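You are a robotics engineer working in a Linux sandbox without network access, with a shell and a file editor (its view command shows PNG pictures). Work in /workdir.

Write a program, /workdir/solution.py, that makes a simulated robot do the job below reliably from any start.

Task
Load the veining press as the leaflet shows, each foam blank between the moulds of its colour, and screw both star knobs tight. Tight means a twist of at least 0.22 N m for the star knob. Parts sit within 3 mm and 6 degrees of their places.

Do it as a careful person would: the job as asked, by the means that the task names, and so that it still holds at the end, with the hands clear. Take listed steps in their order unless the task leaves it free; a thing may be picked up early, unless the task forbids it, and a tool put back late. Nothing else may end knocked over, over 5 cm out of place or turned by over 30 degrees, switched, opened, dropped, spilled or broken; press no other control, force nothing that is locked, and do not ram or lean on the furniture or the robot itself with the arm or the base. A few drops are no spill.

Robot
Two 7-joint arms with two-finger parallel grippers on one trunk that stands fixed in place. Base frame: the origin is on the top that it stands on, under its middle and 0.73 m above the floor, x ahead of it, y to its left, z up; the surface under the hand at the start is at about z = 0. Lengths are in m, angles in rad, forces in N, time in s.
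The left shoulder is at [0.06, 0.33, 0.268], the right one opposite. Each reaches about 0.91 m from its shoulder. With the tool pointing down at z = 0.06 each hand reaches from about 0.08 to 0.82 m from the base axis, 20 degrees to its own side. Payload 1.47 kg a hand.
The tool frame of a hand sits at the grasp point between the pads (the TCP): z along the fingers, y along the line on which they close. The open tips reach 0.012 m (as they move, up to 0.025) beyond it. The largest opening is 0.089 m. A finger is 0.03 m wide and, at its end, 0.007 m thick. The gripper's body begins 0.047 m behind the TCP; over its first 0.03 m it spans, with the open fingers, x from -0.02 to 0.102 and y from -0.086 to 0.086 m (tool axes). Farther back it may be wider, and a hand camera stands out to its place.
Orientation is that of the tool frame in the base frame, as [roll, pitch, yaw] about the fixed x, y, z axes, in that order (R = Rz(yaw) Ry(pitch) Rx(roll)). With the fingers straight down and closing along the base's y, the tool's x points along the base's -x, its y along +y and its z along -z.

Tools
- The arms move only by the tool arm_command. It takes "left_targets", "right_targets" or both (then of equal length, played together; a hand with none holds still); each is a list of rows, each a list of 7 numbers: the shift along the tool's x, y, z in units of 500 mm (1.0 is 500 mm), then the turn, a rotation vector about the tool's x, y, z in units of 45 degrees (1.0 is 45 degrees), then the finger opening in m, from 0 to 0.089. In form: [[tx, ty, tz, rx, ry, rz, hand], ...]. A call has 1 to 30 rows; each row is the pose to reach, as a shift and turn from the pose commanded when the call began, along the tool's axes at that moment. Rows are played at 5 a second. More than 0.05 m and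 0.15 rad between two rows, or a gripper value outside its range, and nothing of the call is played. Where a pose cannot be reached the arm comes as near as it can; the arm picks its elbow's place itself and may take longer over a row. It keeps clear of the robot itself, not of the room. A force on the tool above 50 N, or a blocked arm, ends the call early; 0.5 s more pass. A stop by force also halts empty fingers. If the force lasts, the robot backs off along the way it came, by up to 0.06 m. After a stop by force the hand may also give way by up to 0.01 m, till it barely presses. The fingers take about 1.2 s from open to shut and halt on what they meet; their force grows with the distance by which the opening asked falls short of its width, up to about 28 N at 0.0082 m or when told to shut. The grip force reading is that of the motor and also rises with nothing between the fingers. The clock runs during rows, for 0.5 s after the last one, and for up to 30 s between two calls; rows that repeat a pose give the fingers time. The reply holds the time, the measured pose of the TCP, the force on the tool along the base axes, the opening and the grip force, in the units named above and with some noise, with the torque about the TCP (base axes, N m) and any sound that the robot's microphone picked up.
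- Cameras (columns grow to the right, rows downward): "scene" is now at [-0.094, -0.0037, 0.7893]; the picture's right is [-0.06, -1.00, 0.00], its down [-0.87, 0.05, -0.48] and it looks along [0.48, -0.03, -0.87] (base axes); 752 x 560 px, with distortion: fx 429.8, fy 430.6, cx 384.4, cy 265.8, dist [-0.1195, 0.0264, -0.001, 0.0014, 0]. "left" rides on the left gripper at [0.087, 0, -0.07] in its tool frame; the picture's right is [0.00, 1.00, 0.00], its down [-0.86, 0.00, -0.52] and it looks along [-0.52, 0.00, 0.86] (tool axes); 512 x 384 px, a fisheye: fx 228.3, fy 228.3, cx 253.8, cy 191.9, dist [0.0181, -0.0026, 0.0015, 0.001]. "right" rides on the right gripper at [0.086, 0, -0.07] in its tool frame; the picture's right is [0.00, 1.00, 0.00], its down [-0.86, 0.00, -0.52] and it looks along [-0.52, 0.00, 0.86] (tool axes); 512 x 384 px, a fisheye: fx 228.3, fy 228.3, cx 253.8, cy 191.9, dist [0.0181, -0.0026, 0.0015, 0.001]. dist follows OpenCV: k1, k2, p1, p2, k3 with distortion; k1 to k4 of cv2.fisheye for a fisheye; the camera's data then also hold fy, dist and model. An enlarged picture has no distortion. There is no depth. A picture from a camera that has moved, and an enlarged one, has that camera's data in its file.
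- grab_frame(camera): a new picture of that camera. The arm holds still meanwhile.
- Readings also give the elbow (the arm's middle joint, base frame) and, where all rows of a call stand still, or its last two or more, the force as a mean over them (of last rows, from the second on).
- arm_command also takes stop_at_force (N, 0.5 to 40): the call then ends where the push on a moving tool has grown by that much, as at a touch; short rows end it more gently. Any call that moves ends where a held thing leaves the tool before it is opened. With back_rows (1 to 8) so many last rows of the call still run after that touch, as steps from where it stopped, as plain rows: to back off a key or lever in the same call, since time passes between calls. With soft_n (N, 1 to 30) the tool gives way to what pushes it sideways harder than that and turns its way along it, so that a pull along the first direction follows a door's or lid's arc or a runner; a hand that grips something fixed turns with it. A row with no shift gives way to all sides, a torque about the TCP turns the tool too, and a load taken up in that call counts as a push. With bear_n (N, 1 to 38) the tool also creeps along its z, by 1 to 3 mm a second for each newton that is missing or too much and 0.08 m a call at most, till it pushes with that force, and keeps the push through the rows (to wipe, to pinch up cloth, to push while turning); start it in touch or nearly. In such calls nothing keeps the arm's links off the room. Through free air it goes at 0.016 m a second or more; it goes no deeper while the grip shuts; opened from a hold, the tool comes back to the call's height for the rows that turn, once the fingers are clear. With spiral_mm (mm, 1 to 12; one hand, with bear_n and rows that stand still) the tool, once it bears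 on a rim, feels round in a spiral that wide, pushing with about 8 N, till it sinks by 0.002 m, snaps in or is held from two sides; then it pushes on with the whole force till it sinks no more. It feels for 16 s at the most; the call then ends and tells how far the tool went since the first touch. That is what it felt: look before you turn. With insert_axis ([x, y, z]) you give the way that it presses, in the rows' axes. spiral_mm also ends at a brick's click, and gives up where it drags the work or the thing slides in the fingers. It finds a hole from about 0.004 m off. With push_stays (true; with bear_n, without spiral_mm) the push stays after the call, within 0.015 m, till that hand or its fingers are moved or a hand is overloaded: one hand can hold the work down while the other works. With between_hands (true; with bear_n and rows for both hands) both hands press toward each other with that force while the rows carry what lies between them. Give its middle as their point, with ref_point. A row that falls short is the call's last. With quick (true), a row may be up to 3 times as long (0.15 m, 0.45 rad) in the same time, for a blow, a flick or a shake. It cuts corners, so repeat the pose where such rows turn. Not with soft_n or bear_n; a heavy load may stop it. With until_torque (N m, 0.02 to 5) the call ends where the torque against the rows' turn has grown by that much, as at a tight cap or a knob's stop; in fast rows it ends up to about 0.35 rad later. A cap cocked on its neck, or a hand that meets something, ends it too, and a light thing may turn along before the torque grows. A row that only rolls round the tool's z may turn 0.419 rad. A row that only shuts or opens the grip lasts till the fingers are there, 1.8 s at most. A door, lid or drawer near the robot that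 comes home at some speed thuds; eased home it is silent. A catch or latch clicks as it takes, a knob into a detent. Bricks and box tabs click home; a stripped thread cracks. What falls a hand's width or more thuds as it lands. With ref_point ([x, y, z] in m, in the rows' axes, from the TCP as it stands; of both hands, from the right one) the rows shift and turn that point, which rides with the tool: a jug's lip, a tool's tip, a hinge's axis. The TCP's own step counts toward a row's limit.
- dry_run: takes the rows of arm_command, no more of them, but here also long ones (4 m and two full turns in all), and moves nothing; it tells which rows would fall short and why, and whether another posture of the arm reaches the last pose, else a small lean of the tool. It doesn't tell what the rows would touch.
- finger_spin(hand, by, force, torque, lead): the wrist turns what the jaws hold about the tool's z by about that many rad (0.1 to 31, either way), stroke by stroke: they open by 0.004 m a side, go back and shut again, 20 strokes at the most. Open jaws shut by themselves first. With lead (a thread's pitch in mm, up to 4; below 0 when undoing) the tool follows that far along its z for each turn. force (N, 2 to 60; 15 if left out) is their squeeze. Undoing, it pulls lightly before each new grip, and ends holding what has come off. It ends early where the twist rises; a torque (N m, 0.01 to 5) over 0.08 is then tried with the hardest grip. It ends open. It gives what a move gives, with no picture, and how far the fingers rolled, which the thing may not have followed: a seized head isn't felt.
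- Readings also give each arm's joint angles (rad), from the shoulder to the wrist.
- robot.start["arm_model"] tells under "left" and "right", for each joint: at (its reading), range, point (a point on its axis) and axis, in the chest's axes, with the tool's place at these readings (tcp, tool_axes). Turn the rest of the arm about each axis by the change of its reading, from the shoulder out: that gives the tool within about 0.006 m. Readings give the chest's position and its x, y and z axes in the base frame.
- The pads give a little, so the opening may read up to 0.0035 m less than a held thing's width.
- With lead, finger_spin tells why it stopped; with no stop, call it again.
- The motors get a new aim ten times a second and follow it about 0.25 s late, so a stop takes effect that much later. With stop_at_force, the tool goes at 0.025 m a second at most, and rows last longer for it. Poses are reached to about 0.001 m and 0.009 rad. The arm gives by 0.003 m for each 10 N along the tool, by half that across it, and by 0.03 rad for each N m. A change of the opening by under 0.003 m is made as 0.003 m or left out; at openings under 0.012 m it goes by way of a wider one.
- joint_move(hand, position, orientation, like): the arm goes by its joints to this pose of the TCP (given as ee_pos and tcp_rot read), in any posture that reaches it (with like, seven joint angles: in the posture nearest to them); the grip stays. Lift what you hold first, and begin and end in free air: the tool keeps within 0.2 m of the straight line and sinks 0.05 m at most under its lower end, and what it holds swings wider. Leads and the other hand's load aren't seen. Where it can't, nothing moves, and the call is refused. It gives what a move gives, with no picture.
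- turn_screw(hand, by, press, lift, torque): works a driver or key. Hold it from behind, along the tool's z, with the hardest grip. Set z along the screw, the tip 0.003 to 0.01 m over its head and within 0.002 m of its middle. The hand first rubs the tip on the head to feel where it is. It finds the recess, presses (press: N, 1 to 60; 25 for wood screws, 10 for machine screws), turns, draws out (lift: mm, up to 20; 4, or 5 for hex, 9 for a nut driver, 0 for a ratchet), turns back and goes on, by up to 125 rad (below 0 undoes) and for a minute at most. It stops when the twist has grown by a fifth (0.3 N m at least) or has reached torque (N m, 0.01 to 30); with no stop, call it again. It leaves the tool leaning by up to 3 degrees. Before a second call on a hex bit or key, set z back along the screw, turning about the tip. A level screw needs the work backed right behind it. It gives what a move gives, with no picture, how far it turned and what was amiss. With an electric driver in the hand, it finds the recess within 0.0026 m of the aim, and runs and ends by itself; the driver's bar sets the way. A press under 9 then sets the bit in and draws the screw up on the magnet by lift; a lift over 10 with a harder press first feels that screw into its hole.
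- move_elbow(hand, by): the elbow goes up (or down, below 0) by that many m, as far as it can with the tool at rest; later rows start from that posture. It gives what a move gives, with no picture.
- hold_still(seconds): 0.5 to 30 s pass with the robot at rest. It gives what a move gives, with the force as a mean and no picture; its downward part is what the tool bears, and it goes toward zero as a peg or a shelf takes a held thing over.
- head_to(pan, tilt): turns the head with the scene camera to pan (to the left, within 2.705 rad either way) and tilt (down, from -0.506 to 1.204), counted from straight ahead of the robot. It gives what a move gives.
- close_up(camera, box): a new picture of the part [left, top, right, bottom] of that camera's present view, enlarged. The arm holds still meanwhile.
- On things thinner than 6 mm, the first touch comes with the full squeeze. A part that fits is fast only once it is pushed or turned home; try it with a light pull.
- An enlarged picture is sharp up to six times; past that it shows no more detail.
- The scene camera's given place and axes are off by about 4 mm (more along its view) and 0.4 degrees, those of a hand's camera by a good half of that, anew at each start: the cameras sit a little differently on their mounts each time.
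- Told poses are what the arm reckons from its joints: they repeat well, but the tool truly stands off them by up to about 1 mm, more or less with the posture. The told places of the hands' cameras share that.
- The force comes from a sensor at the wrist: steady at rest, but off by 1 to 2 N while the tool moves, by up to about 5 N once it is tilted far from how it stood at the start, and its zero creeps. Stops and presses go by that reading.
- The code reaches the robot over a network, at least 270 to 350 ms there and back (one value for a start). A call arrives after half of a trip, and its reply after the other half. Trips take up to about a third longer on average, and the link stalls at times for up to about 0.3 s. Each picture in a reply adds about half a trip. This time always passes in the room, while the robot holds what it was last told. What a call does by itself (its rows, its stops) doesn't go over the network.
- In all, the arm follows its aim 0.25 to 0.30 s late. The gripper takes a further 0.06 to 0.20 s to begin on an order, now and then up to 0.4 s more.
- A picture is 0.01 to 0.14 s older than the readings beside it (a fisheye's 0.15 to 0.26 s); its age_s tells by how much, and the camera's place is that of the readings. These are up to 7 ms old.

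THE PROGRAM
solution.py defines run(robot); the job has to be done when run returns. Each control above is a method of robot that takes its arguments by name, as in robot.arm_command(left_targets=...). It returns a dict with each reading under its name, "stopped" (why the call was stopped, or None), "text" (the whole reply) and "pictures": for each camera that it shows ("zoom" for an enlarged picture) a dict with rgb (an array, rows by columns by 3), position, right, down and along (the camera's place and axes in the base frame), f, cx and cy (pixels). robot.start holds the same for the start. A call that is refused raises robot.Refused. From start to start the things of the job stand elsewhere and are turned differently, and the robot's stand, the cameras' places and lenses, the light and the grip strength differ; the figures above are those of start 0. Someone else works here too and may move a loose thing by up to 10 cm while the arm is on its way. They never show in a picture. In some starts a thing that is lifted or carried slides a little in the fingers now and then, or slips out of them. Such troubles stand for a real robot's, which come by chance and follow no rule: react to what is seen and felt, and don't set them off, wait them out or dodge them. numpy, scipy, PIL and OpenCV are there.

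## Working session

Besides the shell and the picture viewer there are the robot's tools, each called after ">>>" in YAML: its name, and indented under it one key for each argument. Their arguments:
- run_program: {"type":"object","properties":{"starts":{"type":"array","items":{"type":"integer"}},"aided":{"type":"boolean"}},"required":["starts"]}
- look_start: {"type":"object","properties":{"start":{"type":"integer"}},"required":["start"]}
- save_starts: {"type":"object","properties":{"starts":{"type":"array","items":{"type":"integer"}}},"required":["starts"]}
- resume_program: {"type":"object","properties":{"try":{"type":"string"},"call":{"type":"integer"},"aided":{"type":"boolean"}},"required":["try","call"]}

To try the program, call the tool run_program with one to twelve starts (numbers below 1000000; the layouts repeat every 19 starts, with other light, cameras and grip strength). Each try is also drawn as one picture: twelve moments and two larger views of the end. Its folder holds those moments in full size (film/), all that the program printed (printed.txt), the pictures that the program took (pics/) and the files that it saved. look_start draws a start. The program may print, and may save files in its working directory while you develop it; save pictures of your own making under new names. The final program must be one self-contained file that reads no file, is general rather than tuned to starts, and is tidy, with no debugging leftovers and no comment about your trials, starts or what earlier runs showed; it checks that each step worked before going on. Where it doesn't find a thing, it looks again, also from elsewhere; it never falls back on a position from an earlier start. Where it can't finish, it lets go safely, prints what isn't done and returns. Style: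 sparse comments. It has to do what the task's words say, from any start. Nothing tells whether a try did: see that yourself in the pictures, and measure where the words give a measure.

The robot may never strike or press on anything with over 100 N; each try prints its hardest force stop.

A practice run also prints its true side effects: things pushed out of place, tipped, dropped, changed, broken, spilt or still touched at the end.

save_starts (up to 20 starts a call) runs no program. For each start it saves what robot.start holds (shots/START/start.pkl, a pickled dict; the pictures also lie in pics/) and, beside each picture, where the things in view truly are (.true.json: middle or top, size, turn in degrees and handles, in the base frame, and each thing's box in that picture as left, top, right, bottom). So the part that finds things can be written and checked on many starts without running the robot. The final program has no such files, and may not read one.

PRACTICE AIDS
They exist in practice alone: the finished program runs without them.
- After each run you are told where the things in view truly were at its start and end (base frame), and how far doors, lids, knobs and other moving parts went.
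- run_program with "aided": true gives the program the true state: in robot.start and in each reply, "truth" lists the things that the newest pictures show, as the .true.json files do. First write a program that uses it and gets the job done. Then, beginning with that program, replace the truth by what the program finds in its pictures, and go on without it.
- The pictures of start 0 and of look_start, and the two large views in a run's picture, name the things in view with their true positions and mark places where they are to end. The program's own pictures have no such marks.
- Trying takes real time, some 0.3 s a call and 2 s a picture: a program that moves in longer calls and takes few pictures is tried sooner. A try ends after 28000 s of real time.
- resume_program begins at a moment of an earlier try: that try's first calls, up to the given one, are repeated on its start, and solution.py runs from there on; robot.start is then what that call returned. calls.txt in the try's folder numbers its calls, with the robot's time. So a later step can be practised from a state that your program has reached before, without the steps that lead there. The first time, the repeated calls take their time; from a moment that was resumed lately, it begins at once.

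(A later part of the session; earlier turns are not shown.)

>>> run_program:
  starts: [136,137,138,139,140,142,143,144,145,146,147,148]

```text
start 136: the program ran to its end; ended at 802 s after 413 calls; force stops 0; side effects: none; picture: runs/053_start136/film.png
truly, at the start (base frame, m): lower leaf mould middle [0.289, 0.255, 0.015], turned -90.0 degrees; leaf blank middle [0.289, 0.09, 0.017], turned -90.0 degrees; upper leaf mould middle [0.289, 0.17, 0.016], turned -90.0 degrees; stop sleeve middle [0.488, -0.292, 0.022], turned 18.0 degrees; thick washer middle [0.289, -0.355, 0.017], turned -90.0 degrees; lower petal mould middle [0.379, 0.268, 0.015], turned 14.0 degrees; petal blank middle [0.389, 0.09, 0.017], turned -90.0 degrees; upper petal mould middle [0.371, 0.151, 0.016], turned -4.0 degrees; stop sleeve middle [0.485, -0.414, 0.022], turned -170.0 degrees; thick washer middle [0.389, -0.355, 0.017], turned -90.0 degrees; press bar middle [0.459, -0.022, 0.022], turned -91.0 degrees; star knob middle [0.289, -0.44, 0.016], turned -90.0 degrees; star knob middle [0.389, -0.44, 0.016], turned -90.0 degrees; press leaflet middle [0.639, -0.1, 0.133], turned -90.0 degrees; press project board middle [0.374, -0.1, 0.009], turned -90.0 degrees; press base middle [0.334, -0.1, 0.046], turned -90.0 degrees
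truly, at the end (base frame, m): lower leaf mould middle [0.335, -0.062, 0.027], turned -90.0 degrees; leaf blank middle [0.335, -0.063, 0.03], turned -89.0 degrees; upper leaf mould middle [0.335, -0.063, 0.041], turned -90.0 degrees; stop sleeve middle [0.334, -0.194, 0.034], turned 163.0 degrees; thick washer middle [0.334, -0.194, 0.065], turned -70.0 degrees; lower petal mould middle [0.335, -0.136, 0.027], turned -90.0 degrees; petal blank middle [0.335, -0.135, 0.03], turned -90.0 degrees; upper petal mould middle [0.336, -0.136, 0.041], turned -90.0 degrees; stop sleeve middle [0.335, -0.005, 0.034], turned -19.0 degrees; thick washer middle [0.335, -0.005, 0.065], turned 36.0 degrees; press bar middle [0.335, -0.099, 0.056], turned 90.0 degrees; star knob middle [0.334, -0.194, 0.077], turned 57.0 degrees; star knob middle [0.335, -0.004, 0.077], turned -136.0 degrees
The press is loaded and both knobs are tight.

start 137: the program ran to its end; ended at 904 s after 436 calls; force stops 0; side effects: none; picture: runs/053_start137/film.png
truly, at the start (base frame, m): lower leaf mould middle [0.224, 0.458, 0.015], turned 149.0 degrees; leaf blank middle [0.239, 0.29, 0.017], turned -90.0 degrees; upper leaf mould middle [0.239, 0.37, 0.016], turned -90.0 degrees; stop sleeve middle [0.368, 0.013, 0.022], turned 103.0 degrees; thick washer middle [0.239, -0.155, 0.017], turned -90.0 degrees; lower petal mould middle [0.339, 0.455, 0.015], turned -90.0 degrees; petal blank middle [0.339, 0.29, 0.017], turned -90.0 degrees; upper petal mould middle [0.353, 0.37, 0.016], turned 130.0 degrees; stop sleeve middle [0.208, -0.196, 0.022], turned -169.0 degrees; thick washer middle [0.339, -0.155, 0.017], turned -90.0 degrees; press bar middle [0.429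, 0.1, 0.022], turned -90.0 degrees; star knob middle [0.239, -0.24, 0.016], turned -90.0 degrees; star knob middle [0.356, -0.241, 0.016], turned -20.0 degrees; press leaflet middle [0.589, 0.1, 0.133], turned -90.0 degrees; press project board middle [0.324, 0.1, 0.009], turned -90.0 degrees; press base middle [0.284, 0.1, 0.046], turned -90.0 degrees
truly, at the end (base frame, m): lower leaf mould middle [0.283, 0.138, 0.027], turned -90.0 degrees; leaf blank middle [0.282, 0.138, 0.03], turned -89.0 degrees; upper leaf mould middle [0.283, 0.138, 0.04], turned -90.0 degrees; stop sleeve middle [0.282, 0.196, 0.034], turned 111.0 degrees; thick washer middle [0.282, 0.006, 0.065], turned -140.0 degrees; lower petal mould middle [0.283, 0.064, 0.027], turned -90.0 degrees; petal blank middle [0.284, 0.064, 0.03], turned -90.0 degrees; upper petal mould middle [0.283, 0.064, 0.041], turned -90.0 degrees; stop sleeve middle [0.283, 0.007, 0.034], turned 12.0 degrees; thick washer middle [0.283, 0.196, 0.065], turned -78.0 degrees; press bar middle [0.282, 0.102, 0.056], turned -90.0 degrees; star knob middle [0.282, 0.006, 0.077], turned 72.0 degrees; star knob middle [0.282, 0.196, 0.077], turned 122.0 degrees
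placing the lower leaf mould: there is no clear way
The press is loaded and both knobs are tight.

start 138: the program ran to its end; ended at 901 s after 438 calls; force stops 0; side effects: none; picture: runs/053_start138/film.png
truly, at the start (base frame, m): lower leaf mould middle [0.239, 0.405, 0.015], turned -90.0 degrees; leaf blank middle [0.239, 0.24, 0.017], turned -90.0 degrees; upper leaf mould middle [0.239, 0.32, 0.016], turned -90.0 degrees; stop sleeve middle [0.389, -0.262, 0.022], turned -160.0 degrees; thick washer middle [0.239, -0.205, 0.017], turned -90.0 degrees; lower petal mould middle [0.339, 0.405, 0.015], turned -90.0 degrees; petal blank middle [0.339, 0.24, 0.017], turned -90.0 degrees; upper petal mould middle [0.355, 0.322, 0.016], turned 134.0 degrees; stop sleeve middle [0.197, -0.037, 0.022], turned -162.0 degrees; thick washer middle [0.339, -0.205, 0.017], turned -90.0 degrees; press bar middle [0.418, 0.013, 0.022], turned 81.0 degrees; star knob middle [0.239, -0.29, 0.016], turned -90.0 degrees; star knob middle [0.339, -0.29, 0.016], turned -90.0 degrees; press base middle [0.284, 0.05, 0.046], turned -90.0 degrees; press project board middle [0.324, 0.05, 0.009], turned -90.0 degrees; press leaflet middle [0.596, 0.033, 0.133], turned -89.0 degrees
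truly, at the end (base frame, m): lower leaf mould middle [0.283, 0.089, 0.027], turned -90.0 degrees; leaf blank middle [0.282, 0.089, 0.03], turned -90.0 degrees; upper leaf mould middle [0.284, 0.09, 0.04], turned -90.0 degrees; stop sleeve middle [0.282, 0.147, 0.034], turned -57.0 degrees; thick washer middle [0.283, -0.043, 0.065], turned 37.0 degrees; lower petal mould middle [0.283, 0.015, 0.027], turned -90.0 degrees; petal blank middle [0.284, 0.015, 0.03], turned -89.0 degrees; upper petal mould middle [0.284, 0.016, 0.041], turned -90.0 degrees; stop sleeve middle [0.282, -0.043, 0.034], turned 68.0 degrees; thick washer middle [0.283, 0.147, 0.065], turned 112.0 degrees; press bar middle [0.282, 0.052, 0.056], turned -90.0 degrees; star knob middle [0.282, -0.043, 0.077], turned -56.0 degrees; star knob middle [0.283, 0.147, 0.077], turned 180.0 degrees
placing the washer: the washer does not sit right
The press is loaded and both knobs are tight.

start 139: the program ran to its end; ended at 893 s after 433 calls; force stops 0; side effects: none; picture: runs/053_start139/film.png
truly, at the start (base frame, m): lower leaf mould middle [0.289, 0.455, 0.015], turned -90.0 degrees; leaf blank middle [0.289, 0.29, 0.017], turned -90.0 degrees; upper leaf mould middle [0.294, 0.379, 0.016], turned -23.0 degrees; stop sleeve middle [0.353, -0.13, 0.022], turned 79.0 degrees; thick washer middle [0.289, -0.155, 0.017], turned -90.0 degrees; lower petal mould middle [0.408, 0.447, 0.015], turned 17.0 degrees; petal blank middle [0.389, 0.29, 0.017], turned -90.0 degrees; upper petal mould middle [0.389, 0.37, 0.016], turned -90.0 degrees; stop sleeve middle [0.23, 0.206, 0.022], turned -150.0 degrees; thick washer middle [0.389, -0.155, 0.017], turned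 -90.0 degrees; press bar middle [0.223, 0.009, 0.012], turned -84.0 degrees; star knob middle [0.289, -0.24, 0.016], turned -90.0 degrees; star knob middle [0.389, -0.24, 0.016], turned -90.0 degrees; press base middle [0.334, 0.1, 0.046], turned -90.0 degrees; press project board middle [0.374, 0.1, 0.009], turned -90.0 degrees; press leaflet middle [0.639, 0.1, 0.133], turned -90.0 degrees
truly, at the end (base frame, m): lower leaf mould middle [0.335, 0.138, 0.027], turned -90.0 degrees; leaf blank middle [0.334, 0.139, 0.03], turned -90.0 degrees; upper leaf mould middle [0.336, 0.138, 0.04], turned -90.0 degrees; stop sleeve middle [0.335, 0.196, 0.034], turned -112.0 degrees; thick washer middle [0.335, 0.196, 0.065], turned 8.0 degrees; lower petal mould middle [0.335, 0.064, 0.027], turned -90.0 degrees; petal blank middle [0.336, 0.065, 0.03], turned -90.0 degrees; upper petal mould middle [0.335, 0.065, 0.04], turned -90.0 degrees; stop sleeve middle [0.333, 0.006, 0.034], turned 129.0 degrees; thick washer middle [0.334, 0.006, 0.065], turned -99.0 degrees; press bar middle [0.334, 0.101, 0.056], turned -91.0 degrees; star knob middle [0.334, 0.006, 0.077], turned 69.0 degrees; star knob middle [0.335, 0.196, 0.077], turned -54.0 degrees
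placing the lower petal mould: the fingers missed the lower petal mould
placing the lower petal mould: the lower petal mould is not where it was
The press is loaded and both knobs are tight.

start 140: the program ran to its end; ended at 853 s after 416 calls; force stops 0; side effects: none; picture: runs/053_start140/film.png
truly, at the start (base frame, m): lower leaf mould middle [0.289, 0.355, 0.015], turned -90.0 degrees; leaf blank middle [0.289, 0.19, 0.017], turned -90.0 degrees; upper leaf mould middle [0.271, 0.265, 0.016], turned 167.0 degrees; stop sleeve middle [0.256, -0.413, 0.016], turned 107.0 degrees; thick washer middle [0.289, -0.255, 0.017], turned -90.0 degrees; lower petal mould middle [0.389, 0.355, 0.015], turned -90.0 degrees; petal blank middle [0.389, 0.19, 0.017], turned -90.0 degrees; upper petal mould middle [0.403, 0.267, 0.016], turned -63.0 degrees; stop sleeve middle [0.438, -0.148, 0.022], turned 172.0 degrees; thick washer middle [0.389, -0.255, 0.017], turned -90.0 degrees; press bar middle [0.479, 0.0, 0.022], turned -90.0 degrees; star knob middle [0.289, -0.34, 0.016], turned -90.0 degrees; star knob middle [0.389, -0.34, 0.016], turned -90.0 degrees; press base middle [0.334, 0.0, 0.046], turned -90.0 degrees; press project board middle [0.374, 0.0, 0.009], turned -90.0 degrees; press leaflet middle [0.639, 0.0, 0.133], turned -90.0 degrees
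truly, at the end (base frame, m): lower leaf mould middle [0.332, 0.038, 0.027], turned -90.0 degrees; leaf blank middle [0.331, 0.038, 0.03], turned -90.0 degrees; upper leaf mould middle [0.332, 0.038, 0.04], turned -90.0 degrees; stop sleeve middle [0.332, -0.094, 0.034], turned 113.0 degrees; thick washer middle [0.331, -0.094, 0.065], turned 52.0 degrees; lower petal mould middle [0.332, -0.036, 0.027], turned -90.0 degrees; petal blank middle [0.331, -0.036, 0.03], turned -93.0 degrees; upper petal mould middle [0.333, -0.037, 0.04], turned -90.0 degrees; stop sleeve middle [0.332, 0.096, 0.034], turned -159.0 degrees; thick washer middle [0.332, 0.096, 0.065], turned -38.0 degrees; press bar middle [0.332, 0.0, 0.056], turned 90.0 degrees; star knob middle [0.332, -0.094, 0.077], turned -180.0 degrees; star knob middle [0.332, 0.096, 0.077], turned -55.0 degrees
The press is loaded and both knobs are tight.

start 142: the program ran to its end; ended at 927 s after 458 calls; force stops 0; side effects: none; picture: runs/053_start142/film.png
truly, at the start (base frame, m): lower leaf mould middle [0.282, 0.295, 0.015], turned 87.0 degrees; leaf blank middle [0.289, 0.14, 0.017], turned -90.0 degrees; upper leaf mould middle [0.289, 0.22, 0.016], turned -90.0 degrees; stop sleeve middle [0.242, -0.283, 0.022], turned -126.0 degrees; thick washer middle [0.289, -0.305, 0.017], turned -90.0 degrees; lower petal mould middle [0.389, 0.305, 0.015], turned -90.0 degrees; petal blank middle [0.389, 0.14, 0.017], turned -90.0 degrees; upper petal mould middle [0.389, 0.22, 0.016], turned -90.0 degrees; stop sleeve middle [0.35, -0.229, 0.022], turned 33.0 degrees; thick washer middle [0.389, -0.305, 0.017], turned -90.0 degrees; press bar middle [0.467, -0.255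, 0.012], turned -88.0 degrees; star knob middle [0.289, -0.39, 0.016], turned -90.0 degrees; star knob middle [0.376, -0.373, 0.016], turned -169.0 degrees; press base middle [0.334, -0.05, 0.046], turned -90.0 degrees; press project board middle [0.374, -0.05, 0.009], turned -90.0 degrees; press leaflet middle [0.639, -0.05, 0.133], turned -90.0 degrees
truly, at the end (base frame, m): lower leaf mould middle [0.335, -0.014, 0.027], turned -90.0 degrees; leaf blank middle [0.334, -0.014, 0.03], turned -91.0 degrees; upper leaf mould middle [0.335, -0.014, 0.04], turned -90.0 degrees; stop sleeve middle [0.334, -0.147, 0.034], turned -148.0 degrees; thick washer middle [0.334, -0.147, 0.065], turned 96.0 degrees; lower petal mould middle [0.335, -0.089, 0.027], turned -90.0 degrees; petal blank middle [0.335, -0.089, 0.03], turned -91.0 degrees; upper petal mould middle [0.336, -0.089, 0.041], turned -90.0 degrees; stop sleeve middle [0.335, 0.044, 0.034], turned 113.0 degrees; thick washer middle [0.335, 0.043, 0.065], turned 82.0 degrees; press bar middle [0.334, -0.052, 0.056], turned 90.0 degrees; star knob middle [0.335, -0.147, 0.077], turned 62.0 degrees; star knob middle [0.335, 0.043, 0.077], turned 3.0 degrees
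placing the lower leaf mould: there is no clear way
placing the upper petal mould: the upper petal mould slipped out
placing the bar: the right arm fell short
The press is loaded and both knobs are tight.

start 143: the program ran to its end; ended at 970 s after 461 calls; force stops 0; side effects: none; picture: runs/053_start143/film.png
truly, at the start (base frame, m): lower leaf mould middle [0.289, 0.455, 0.015], turned -90.0 degrees; leaf blank middle [0.289, 0.29, 0.017], turned -90.0 degrees; upper leaf mould middle [0.289, 0.37, 0.016], turned -90.0 degrees; stop sleeve middle [0.217, 0.17, 0.022], turned 55.0 degrees; thick washer middle [0.289, -0.155, 0.017], turned -90.0 degrees; lower petal mould middle [0.394, 0.472, 0.015], turned -134.0 degrees; petal blank middle [0.389, 0.29, 0.017], turned -90.0 degrees; upper petal mould middle [0.389, 0.37, 0.016], turned -90.0 degrees; stop sleeve middle [0.517, -0.173, 0.022], turned -6.0 degrees; thick washer middle [0.389, -0.155, 0.017], turned -90.0 degrees; press bar middle [0.436, 0.015, 0.018], turned 95.0 degrees; star knob middle [0.289, -0.24, 0.016], turned -90.0 degrees; star knob middle [0.389, -0.24, 0.016], turned -90.0 degrees; press leaflet middle [0.653, 0.104, 0.133], turned -90.0 degrees; press project board middle [0.374, 0.1, 0.009], turned -90.0 degrees; press base middle [0.334, 0.1, 0.046], turned -90.0 degrees
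truly, at the end (base frame, m): lower leaf mould middle [0.334, 0.139, 0.027], turned -90.0 degrees; leaf blank middle [0.334, 0.14, 0.03], turned -90.0 degrees; upper leaf mould middle [0.335, 0.14, 0.04], turned -90.0 degrees; stop sleeve middle [0.334, 0.198, 0.034], turned -102.0 degrees; thick washer middle [0.334, 0.008, 0.065], turned 52.0 degrees; lower petal mould middle [0.335, 0.066, 0.027], turned -90.0 degrees; petal blank middle [0.336, 0.066, 0.03], turned -90.0 degrees; upper petal mould middle [0.335, 0.066, 0.041], turned -90.0 degrees; stop sleeve middle [0.334, 0.008, 0.034], turned 30.0 degrees; thick washer middle [0.335, 0.198, 0.065], turned -12.0 degrees; press bar middle [0.334, 0.102, 0.056], turned -90.0 degrees; star knob middle [0.335, 0.007, 0.077], turned -111.0 degrees; star knob middle [0.334, 0.197, 0.077], turned 118.0 degrees
placing the upper leaf mould: the fingers missed the upper leaf mould
placing the upper leaf mould: the upper leaf mould is not where it was
The press is loaded and both knobs are tight.

start 144: the program ran to its end; ended at 879 s after 455 calls; force stops 0; side effects: none; picture: runs/053_start144/film.png
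truly, at the start (base frame, m): lower leaf mould middle [0.289, 0.355, 0.015], turned -90.0 degrees; leaf blank middle [0.289, 0.19, 0.017], turned -90.0 degrees; upper leaf mould middle [0.289, 0.27, 0.016], turned -90.0 degrees; stop sleeve middle [0.342, -0.33, 0.022], turned 4.0 degrees; thick washer middle [0.289, -0.255, 0.017], turned -90.0 degrees; lower petal mould middle [0.385, 0.345, 0.015], turned 27.0 degrees; petal blank middle [0.389, 0.19, 0.017], turned -90.0 degrees; upper petal mould middle [0.389, 0.27, 0.016], turned -90.0 degrees; stop sleeve middle [0.363, 0.139, 0.022], turned 0.0 degrees; thick washer middle [0.389, -0.255, 0.017], turned -90.0 degrees; press bar middle [0.452, -0.094, 0.021], turned 82.0 degrees; star knob middle [0.288, -0.329, 0.016], turned -27.0 degrees; star knob middle [0.389, -0.34, 0.016], turned -90.0 degrees; press base middle [0.334, 0.0, 0.046], turned -90.0 degrees; press project board middle [0.374, 0.0, 0.009], turned -90.0 degrees; press leaflet middle [0.642, -0.002, 0.133], turned -90.0 degrees
truly, at the end (base frame, m): lower leaf mould middle [0.335, 0.037, 0.027], turned -90.0 degrees; leaf blank middle [0.335, 0.038, 0.03], turned -90.0 degrees; upper leaf mould middle [0.336, 0.038, 0.04], turned -90.0 degrees; stop sleeve middle [0.335, 0.095, 0.034], turned 102.0 degrees; thick washer middle [0.333, -0.095, 0.065], turned 147.0 degrees; lower petal mould middle [0.334, -0.037, 0.027], turned -91.0 degrees; petal blank middle [0.334, -0.036, 0.03], turned -92.0 degrees; upper petal mould middle [0.334, -0.037, 0.04], turned -91.0 degrees; stop sleeve middle [0.333, -0.095, 0.034], turned -89.0 degrees; thick washer middle [0.336, 0.096, 0.065], turned -45.0 degrees; press bar middle [0.335,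 0.0, 0.056], turned -91.0 degrees; star knob middle [0.333, -0.095, 0.077], turned -1.0 degrees; star knob middle [0.336, 0.095, 0.077], turned -59.0 degrees
placing the upper petal mould: the upper petal mould slipped out
placing the bar: the bar slipped out
The press is loaded and both knobs are tight.

start 145: the program ran to its end; ended at 904 s after 439 calls; force stops 0; side effects: none; picture: runs/053_start145/film.png
truly, at the start (base frame, m): lower leaf mould middle [0.225, 0.407, 0.015], turned 110.0 degrees; leaf blank middle [0.239, 0.24, 0.017], turned -90.0 degrees; upper leaf mould middle [0.239, 0.32, 0.016], turned -90.0 degrees; stop sleeve middle [0.236, -0.367, 0.016], turned -73.0 degrees; thick washer middle [0.239, -0.205, 0.017], turned -90.0 degrees; lower petal mould middle [0.339, 0.405, 0.015], turned -90.0 degrees; petal blank middle [0.339, 0.24, 0.017], turned -90.0 degrees; upper petal mould middle [0.339, 0.32, 0.016], turned -90.0 degrees; stop sleeve middle [0.189, -0.193, 0.022], turned 98.0 degrees; thick washer middle [0.339, -0.205, 0.017], turned -90.0 degrees; press bar middle [0.426, 0.366, 0.012], turned -92.0 degrees; star knob middle [0.224, -0.295, 0.016], turned 154.0 degrees; star knob middle [0.348, -0.278, 0.016], turned -139.0 degrees; press leaflet middle [0.589, 0.05, 0.133], turned -90.0 degrees; press project board middle [0.324, 0.05, 0.009], turned -90.0 degrees; press base middle [0.284, 0.05, 0.046], turned -90.0 degrees
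truly, at the end (base frame, m): lower leaf mould middle [0.283, 0.087, 0.027], turned -90.0 degrees; leaf blank middle [0.284, 0.087, 0.03], turned -91.0 degrees; upper leaf mould middle [0.284, 0.087, 0.041], turned -90.0 degrees; stop sleeve middle [0.282, -0.046, 0.034], turned -66.0 degrees; thick washer middle [0.282, -0.046, 0.065], turned -54.0 degrees; lower petal mould middle [0.283, 0.013, 0.027], turned -90.0 degrees; petal blank middle [0.283, 0.012, 0.03], turned -90.0 degrees; upper petal mould middle [0.283, 0.012, 0.041], turned -91.0 degrees; stop sleeve middle [0.283, 0.145, 0.034], turned -19.0 degrees; thick washer middle [0.283, 0.145, 0.065], turned -146.0 degrees; press bar middle [0.282, 0.05, 0.056], turned 90.0 degrees; star knob middle [0.282, -0.045, 0.077], turned -168.0 degrees; star knob middle [0.283, 0.145, 0.077], turned 120.0 degrees
placing the upper petal mould: the upper petal mould slipped out
The press is loaded and both knobs are tight.

start 146: the program ran to its end; ended at 911 s after 468 calls; force stops 0; side effects: none; picture: runs/053_start146/film.png
truly, at the start (base frame, m): lower leaf mould middle [0.289, 0.355, 0.015], turned -90.0 degrees; leaf blank middle [0.289, 0.19, 0.017], turned -90.0 degrees; upper leaf mould middle [0.289, 0.27, 0.016], turned -90.0 degrees; stop sleeve middle [0.249, 0.097, 0.022], turned 157.0 degrees; thick washer middle [0.289, -0.255, 0.017], turned -90.0 degrees; lower petal mould middle [0.392, 0.347, 0.015], turned -146.0 degrees; petal blank middle [0.389, 0.19, 0.017], turned -90.0 degrees; upper petal mould middle [0.389, 0.27, 0.016], turned -90.0 degrees; stop sleeve middle [0.405, -0.092, 0.022], turned -153.0 degrees; thick washer middle [0.389,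 -0.255, 0.017], turned -90.0 degrees; press bar middle [0.479, 0.0, 0.022], turned -90.0 degrees; star knob middle [0.277, -0.349, 0.016], turned -126.0 degrees; star knob middle [0.389, -0.34, 0.016], turned -90.0 degrees; press project board middle [0.374, 0.0, 0.009], turned -90.0 degrees; press base middle [0.334, 0.0, 0.046], turned -90.0 degrees; press leaflet middle [0.653, -0.013, 0.133], turned -90.0 degrees
truly, at the end (base frame, m): lower leaf mould middle [0.333, 0.039, 0.027], turned -90.0 degrees; leaf blank middle [0.332, 0.039, 0.03], turned -90.0 degrees; upper leaf mould middle [0.333, 0.039, 0.04], turned -90.0 degrees; stop sleeve middle [0.332, 0.096, 0.034], turned 157.0 degrees; thick washer middle [0.332, -0.093, 0.065], turned 142.0 degrees; lower petal mould middle [0.332, -0.036, 0.027], turned -90.0 degrees; petal blank middle [0.333, -0.036, 0.03], turned -91.0 degrees; upper petal mould middle [0.331, -0.037, 0.041], turned -91.0 degrees; stop sleeve middle [0.331, -0.093, 0.034], turned -69.0 degrees; thick washer middle [0.332, 0.096, 0.065], turned -112.0 degrees; press bar middle [0.332, 0.002, 0.056], turned -91.0 degrees; star knob middle [0.332, -0.094, 0.077], turned 127.0 degrees; star knob middle [0.332, 0.096, 0.077], turned 0.0 degrees
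placing the sleeve: the sleeve slipped out
placing the knob: the fingers met something over the knob
The press is loaded and both knobs are tight.

start 147: the program ran to its end; ended at 902 s after 445 calls; force stops 0; side effects: none; picture: runs/053_start147/film.png
truly, at the start (base frame, m): lower leaf mould middle [0.289, 0.405, 0.015], turned -90.0 degrees; leaf blank middle [0.289, 0.24, 0.017], turned -90.0 degrees; upper leaf mould middle [0.289, 0.32, 0.016], turned -90.0 degrees; stop sleeve middle [0.362, -0.161, 0.022], turned 145.0 degrees; thick washer middle [0.289, -0.205, 0.017], turned -90.0 degrees; lower petal mould middle [0.389, 0.405, 0.015], turned -90.0 degrees; petal blank middle [0.389, 0.24, 0.017], turned -90.0 degrees; upper petal mould middle [0.389, 0.32, 0.016], turned -90.0 degrees; stop sleeve middle [0.509, -0.207, 0.022], turned -109.0 degrees; thick washer middle [0.389, -0.205, 0.017], turned -90.0 degrees; press bar middle [0.448, 0.039, 0.021], turned 85.0 degrees; star knob middle [0.289, -0.29, 0.016], turned -90.0 degrees; star knob middle [0.389, -0.29, 0.016], turned -90.0 degrees; press base middle [0.334, 0.05, 0.046], turned -90.0 degrees; press project board middle [0.374, 0.05, 0.009], turned -90.0 degrees; press leaflet middle [0.646, 0.033, 0.133], turned -89.0 degrees
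truly, at the end (base frame, m): lower leaf mould middle [0.334, 0.087, 0.027], turned -90.0 degrees; leaf blank middle [0.334, 0.087, 0.03], turned -89.0 degrees; upper leaf mould middle [0.334, 0.087, 0.04], turned -90.0 degrees; stop sleeve middle [0.334, -0.045, 0.034], turned 29.0 degrees; thick washer middle [0.333, -0.045, 0.065], turned 177.0 degrees; lower petal mould middle [0.334, 0.013, 0.027], turned -90.0 degrees; petal blank middle [0.335, 0.012, 0.03], turned -90.0 degrees; upper petal mould middle [0.335, 0.014, 0.041], turned -90.0 degrees; stop sleeve middle [0.334, 0.144, 0.034], turned 45.0 degrees; thick washer middle [0.334, 0.145, 0.065], turned -137.0 degrees; press bar middle [0.334, 0.05, 0.056], turned -90.0 degrees; star knob middle [0.334, -0.045, 0.077], turned 122.0 degrees; star knob middle [0.334, 0.145, 0.077], turned -62.0 degrees
placing the upper petal mould: the fingers missed the upper petal mould
placing the upper petal mould: the upper petal mould is not where it was
The press is loaded and both knobs are tight.

start 148: the program ran to its end; ended at 979 s after 486 calls; force stops 0; side effects: none; picture: runs/053_start148/film.png
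truly, at the start (base frame, m): lower leaf mould middle [0.289, 0.405, 0.015], turned -90.0 degrees; leaf blank middle [0.289, 0.24, 0.017], turned -90.0 degrees; upper leaf mould middle [0.289, 0.32, 0.016], turned -90.0 degrees; stop sleeve middle [0.196, -0.232, 0.008], turned -89.0 degrees; thick washer middle [0.289, -0.205, 0.017], turned -90.0 degrees; lower petal mould middle [0.375, 0.406, 0.015], turned -172.0 degrees; petal blank middle [0.389, 0.24, 0.017], turned -90.0 degrees; upper petal mould middle [0.389, 0.32, 0.016], turned -90.0 degrees; stop sleeve middle [0.236, -0.132, 0.022], turned -137.0 degrees; thick washer middle [0.389, -0.205, 0.017], turned -90.0 degrees; press bar middle [0.486, -0.061, 0.02], turned 86.0 degrees; star knob middle [0.3, -0.265, 0.016], turned -112.0 degrees; star knob middle [0.39, -0.281, 0.016], turned -130.0 degrees; press project board middle [0.374, 0.05, 0.009], turned -90.0 degrees; press base middle [0.334, 0.05, 0.046], turned -90.0 degrees; press leaflet middle [0.647, 0.014, 0.133], turned -89.0 degrees
truly, at the end (base frame, m): lower leaf mould middle [0.334, 0.088, 0.027], turned -90.0 degrees; leaf blank middle [0.334, 0.089, 0.03], turned -89.0 degrees; upper leaf mould middle [0.335, 0.088, 0.04], turned -90.0 degrees; stop sleeve middle [0.333, -0.044, 0.034], turned -34.0 degrees; thick washer middle [0.333, -0.043, 0.065], turned -173.0 degrees; lower petal mould middle [0.334, 0.015, 0.027], turned -90.0 degrees; petal blank middle [0.335, 0.014, 0.03], turned -89.0 degrees; upper petal mould middle [0.334, 0.014, 0.04], turned -90.0 degrees; stop sleeve middle [0.335, 0.146, 0.034], turned -23.0 degrees; thick washer middle [0.334, 0.146, 0.065], turned -133.0 degrees; press bar middle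 [0.333, 0.051, 0.056], turned 90.0 degrees; star knob middle [0.333, -0.044, 0.077], turned -178.0 degrees; star knob middle [0.334, 0.146, 0.077], turned 180.0 degrees
placing the lower leaf mould: the lower leaf mould slipped out
placing the knob: the knob slipped out
placing the knob: the fingers missed the knob
placing the knob: the knob is not where it was
The press is loaded and both knobs are tight.
```

```bash
cd /workdir && md5sum solution.py final_v9.py; grep -n "^import\|^from" solution.py; grep -n "#" solution.py | cut -c1-130; grep -niE "open\(|imread|imwrite|pickle|truth|trial|debug|earlier run" solution.py; head -8 solution.py; python - <<'E'
import cv2,glob,numpy as np
ims=[]
for d in sorted(glob.glob('/workdir/runs/053_start*')):
    f=cv2.imread(d+'/film.png')[400:600,985:1255]
    f=cv2.resize(f,(378,280),interpolation=cv2.INTER_CUBIC); cv2.putText(f,d[-3:],(6,272),0,0.7,(0,255,255),2); ims.append(f)
cv2.imwrite('/tmp/o.png',np.vstack([np.hstack(ims[i:i+4]) for i in range(0,12,4)]))
E
```

```text
0c53aa2192b6b6186f2a42ec13e5a72e  solution.py
0c53aa2192b6b6186f2a42ec13e5a72e  final_v9.py
6:import functools
7:import itertools
8:import math
9:from collections import namedtuple
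10:from contextlib import suppress
12:import cv2
13:import numpy as np
14:from numpy.lib.stride_tricks import sliding_window_view
15:from scipy.optimize import least_squares
16:from scipy.spatial import ConvexHull
17:from scipy.spatial.transform import Rotation
23:# ---------------------------------------------------------------- geometry
145:# ---------------------------------------------------------------- the parts
147:# log(red / green), log(blue / green)
293:        self.views = 0  # close views that the pose rests on
336:# ---------------------------------------------------------------- pictures
338:FAR = 0.45  # the head is farther off than this, and a hand nearer
759:# ---------------------------------------------------------------- the arms
767:GIVE = 0.0003  # m/N along the tool
800:# palm, bracket, housing, camera, junction box, wrist
860:    upright = abs(q[:, 1]) < 0.03  # there the first and the third joint share one axis
1058:# ---------------------------------------------------------------- what is where
1530:# ---------------------------------------------------------------- grasps
1578:    # Off a bare floor, only the corners of the pads get hold of a blank.
1584:    # A blank that stands on edge is taken by its faces.
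1859:        if 'blank' in shape.name:  # tipped so far that it falls flat
1999:# ---------------------------------------------------------------- the job
2006:PATIENCE = 1500  # s for one step
2007:TWIST = 0.37  # N m, well over the 0.22 asked for
"""Loads the veining press as its leaflet shows and screws both star knobs tight.

Parts are found and measured by fitting their edges to enlarged pictures. Lengths
are in m, except in the drawings of the parts, which are in mm.
"""
import functools
import itertools
import math
```

View /tmp/o.png

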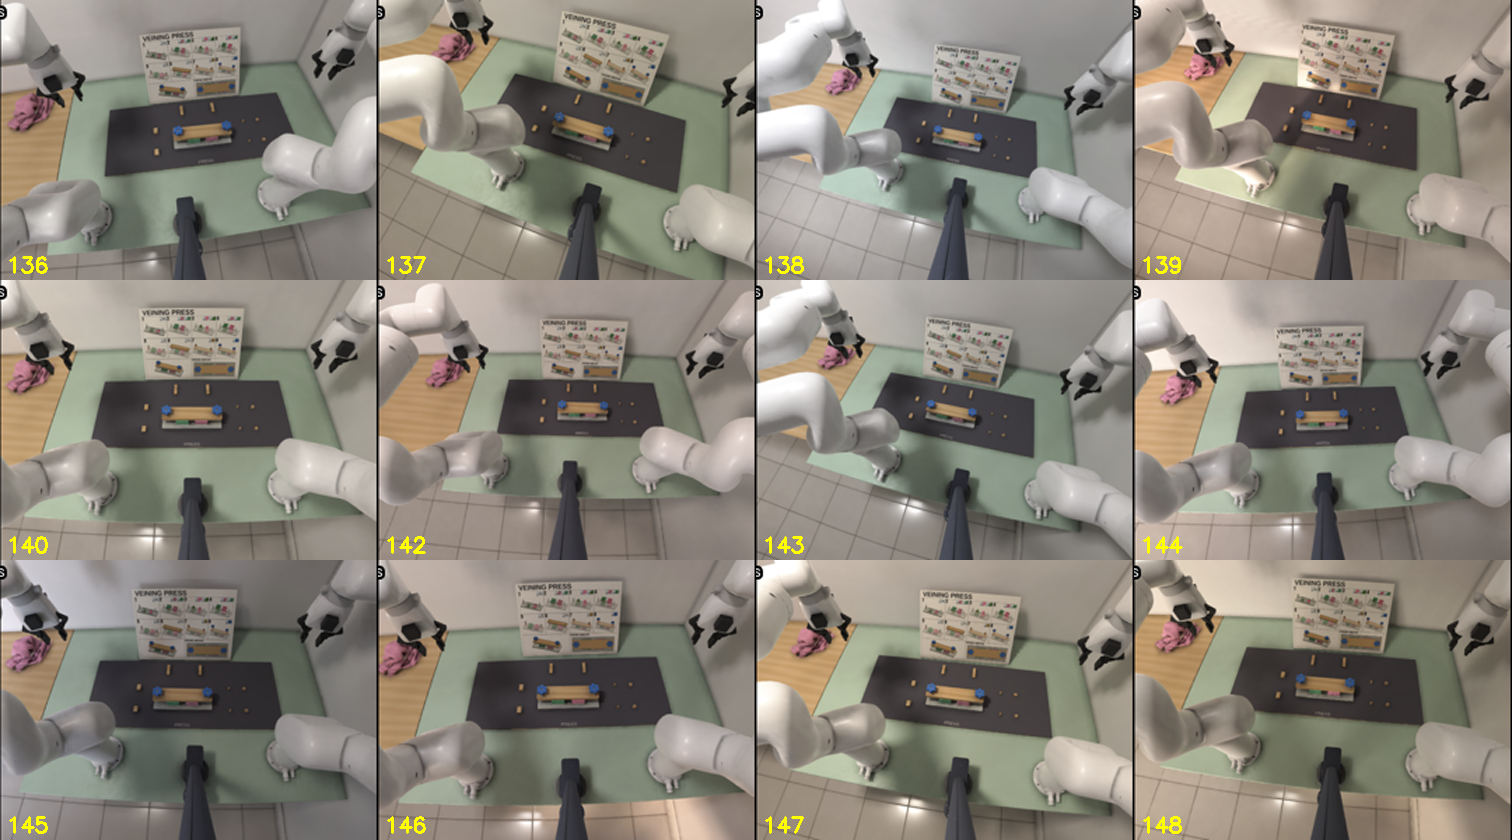

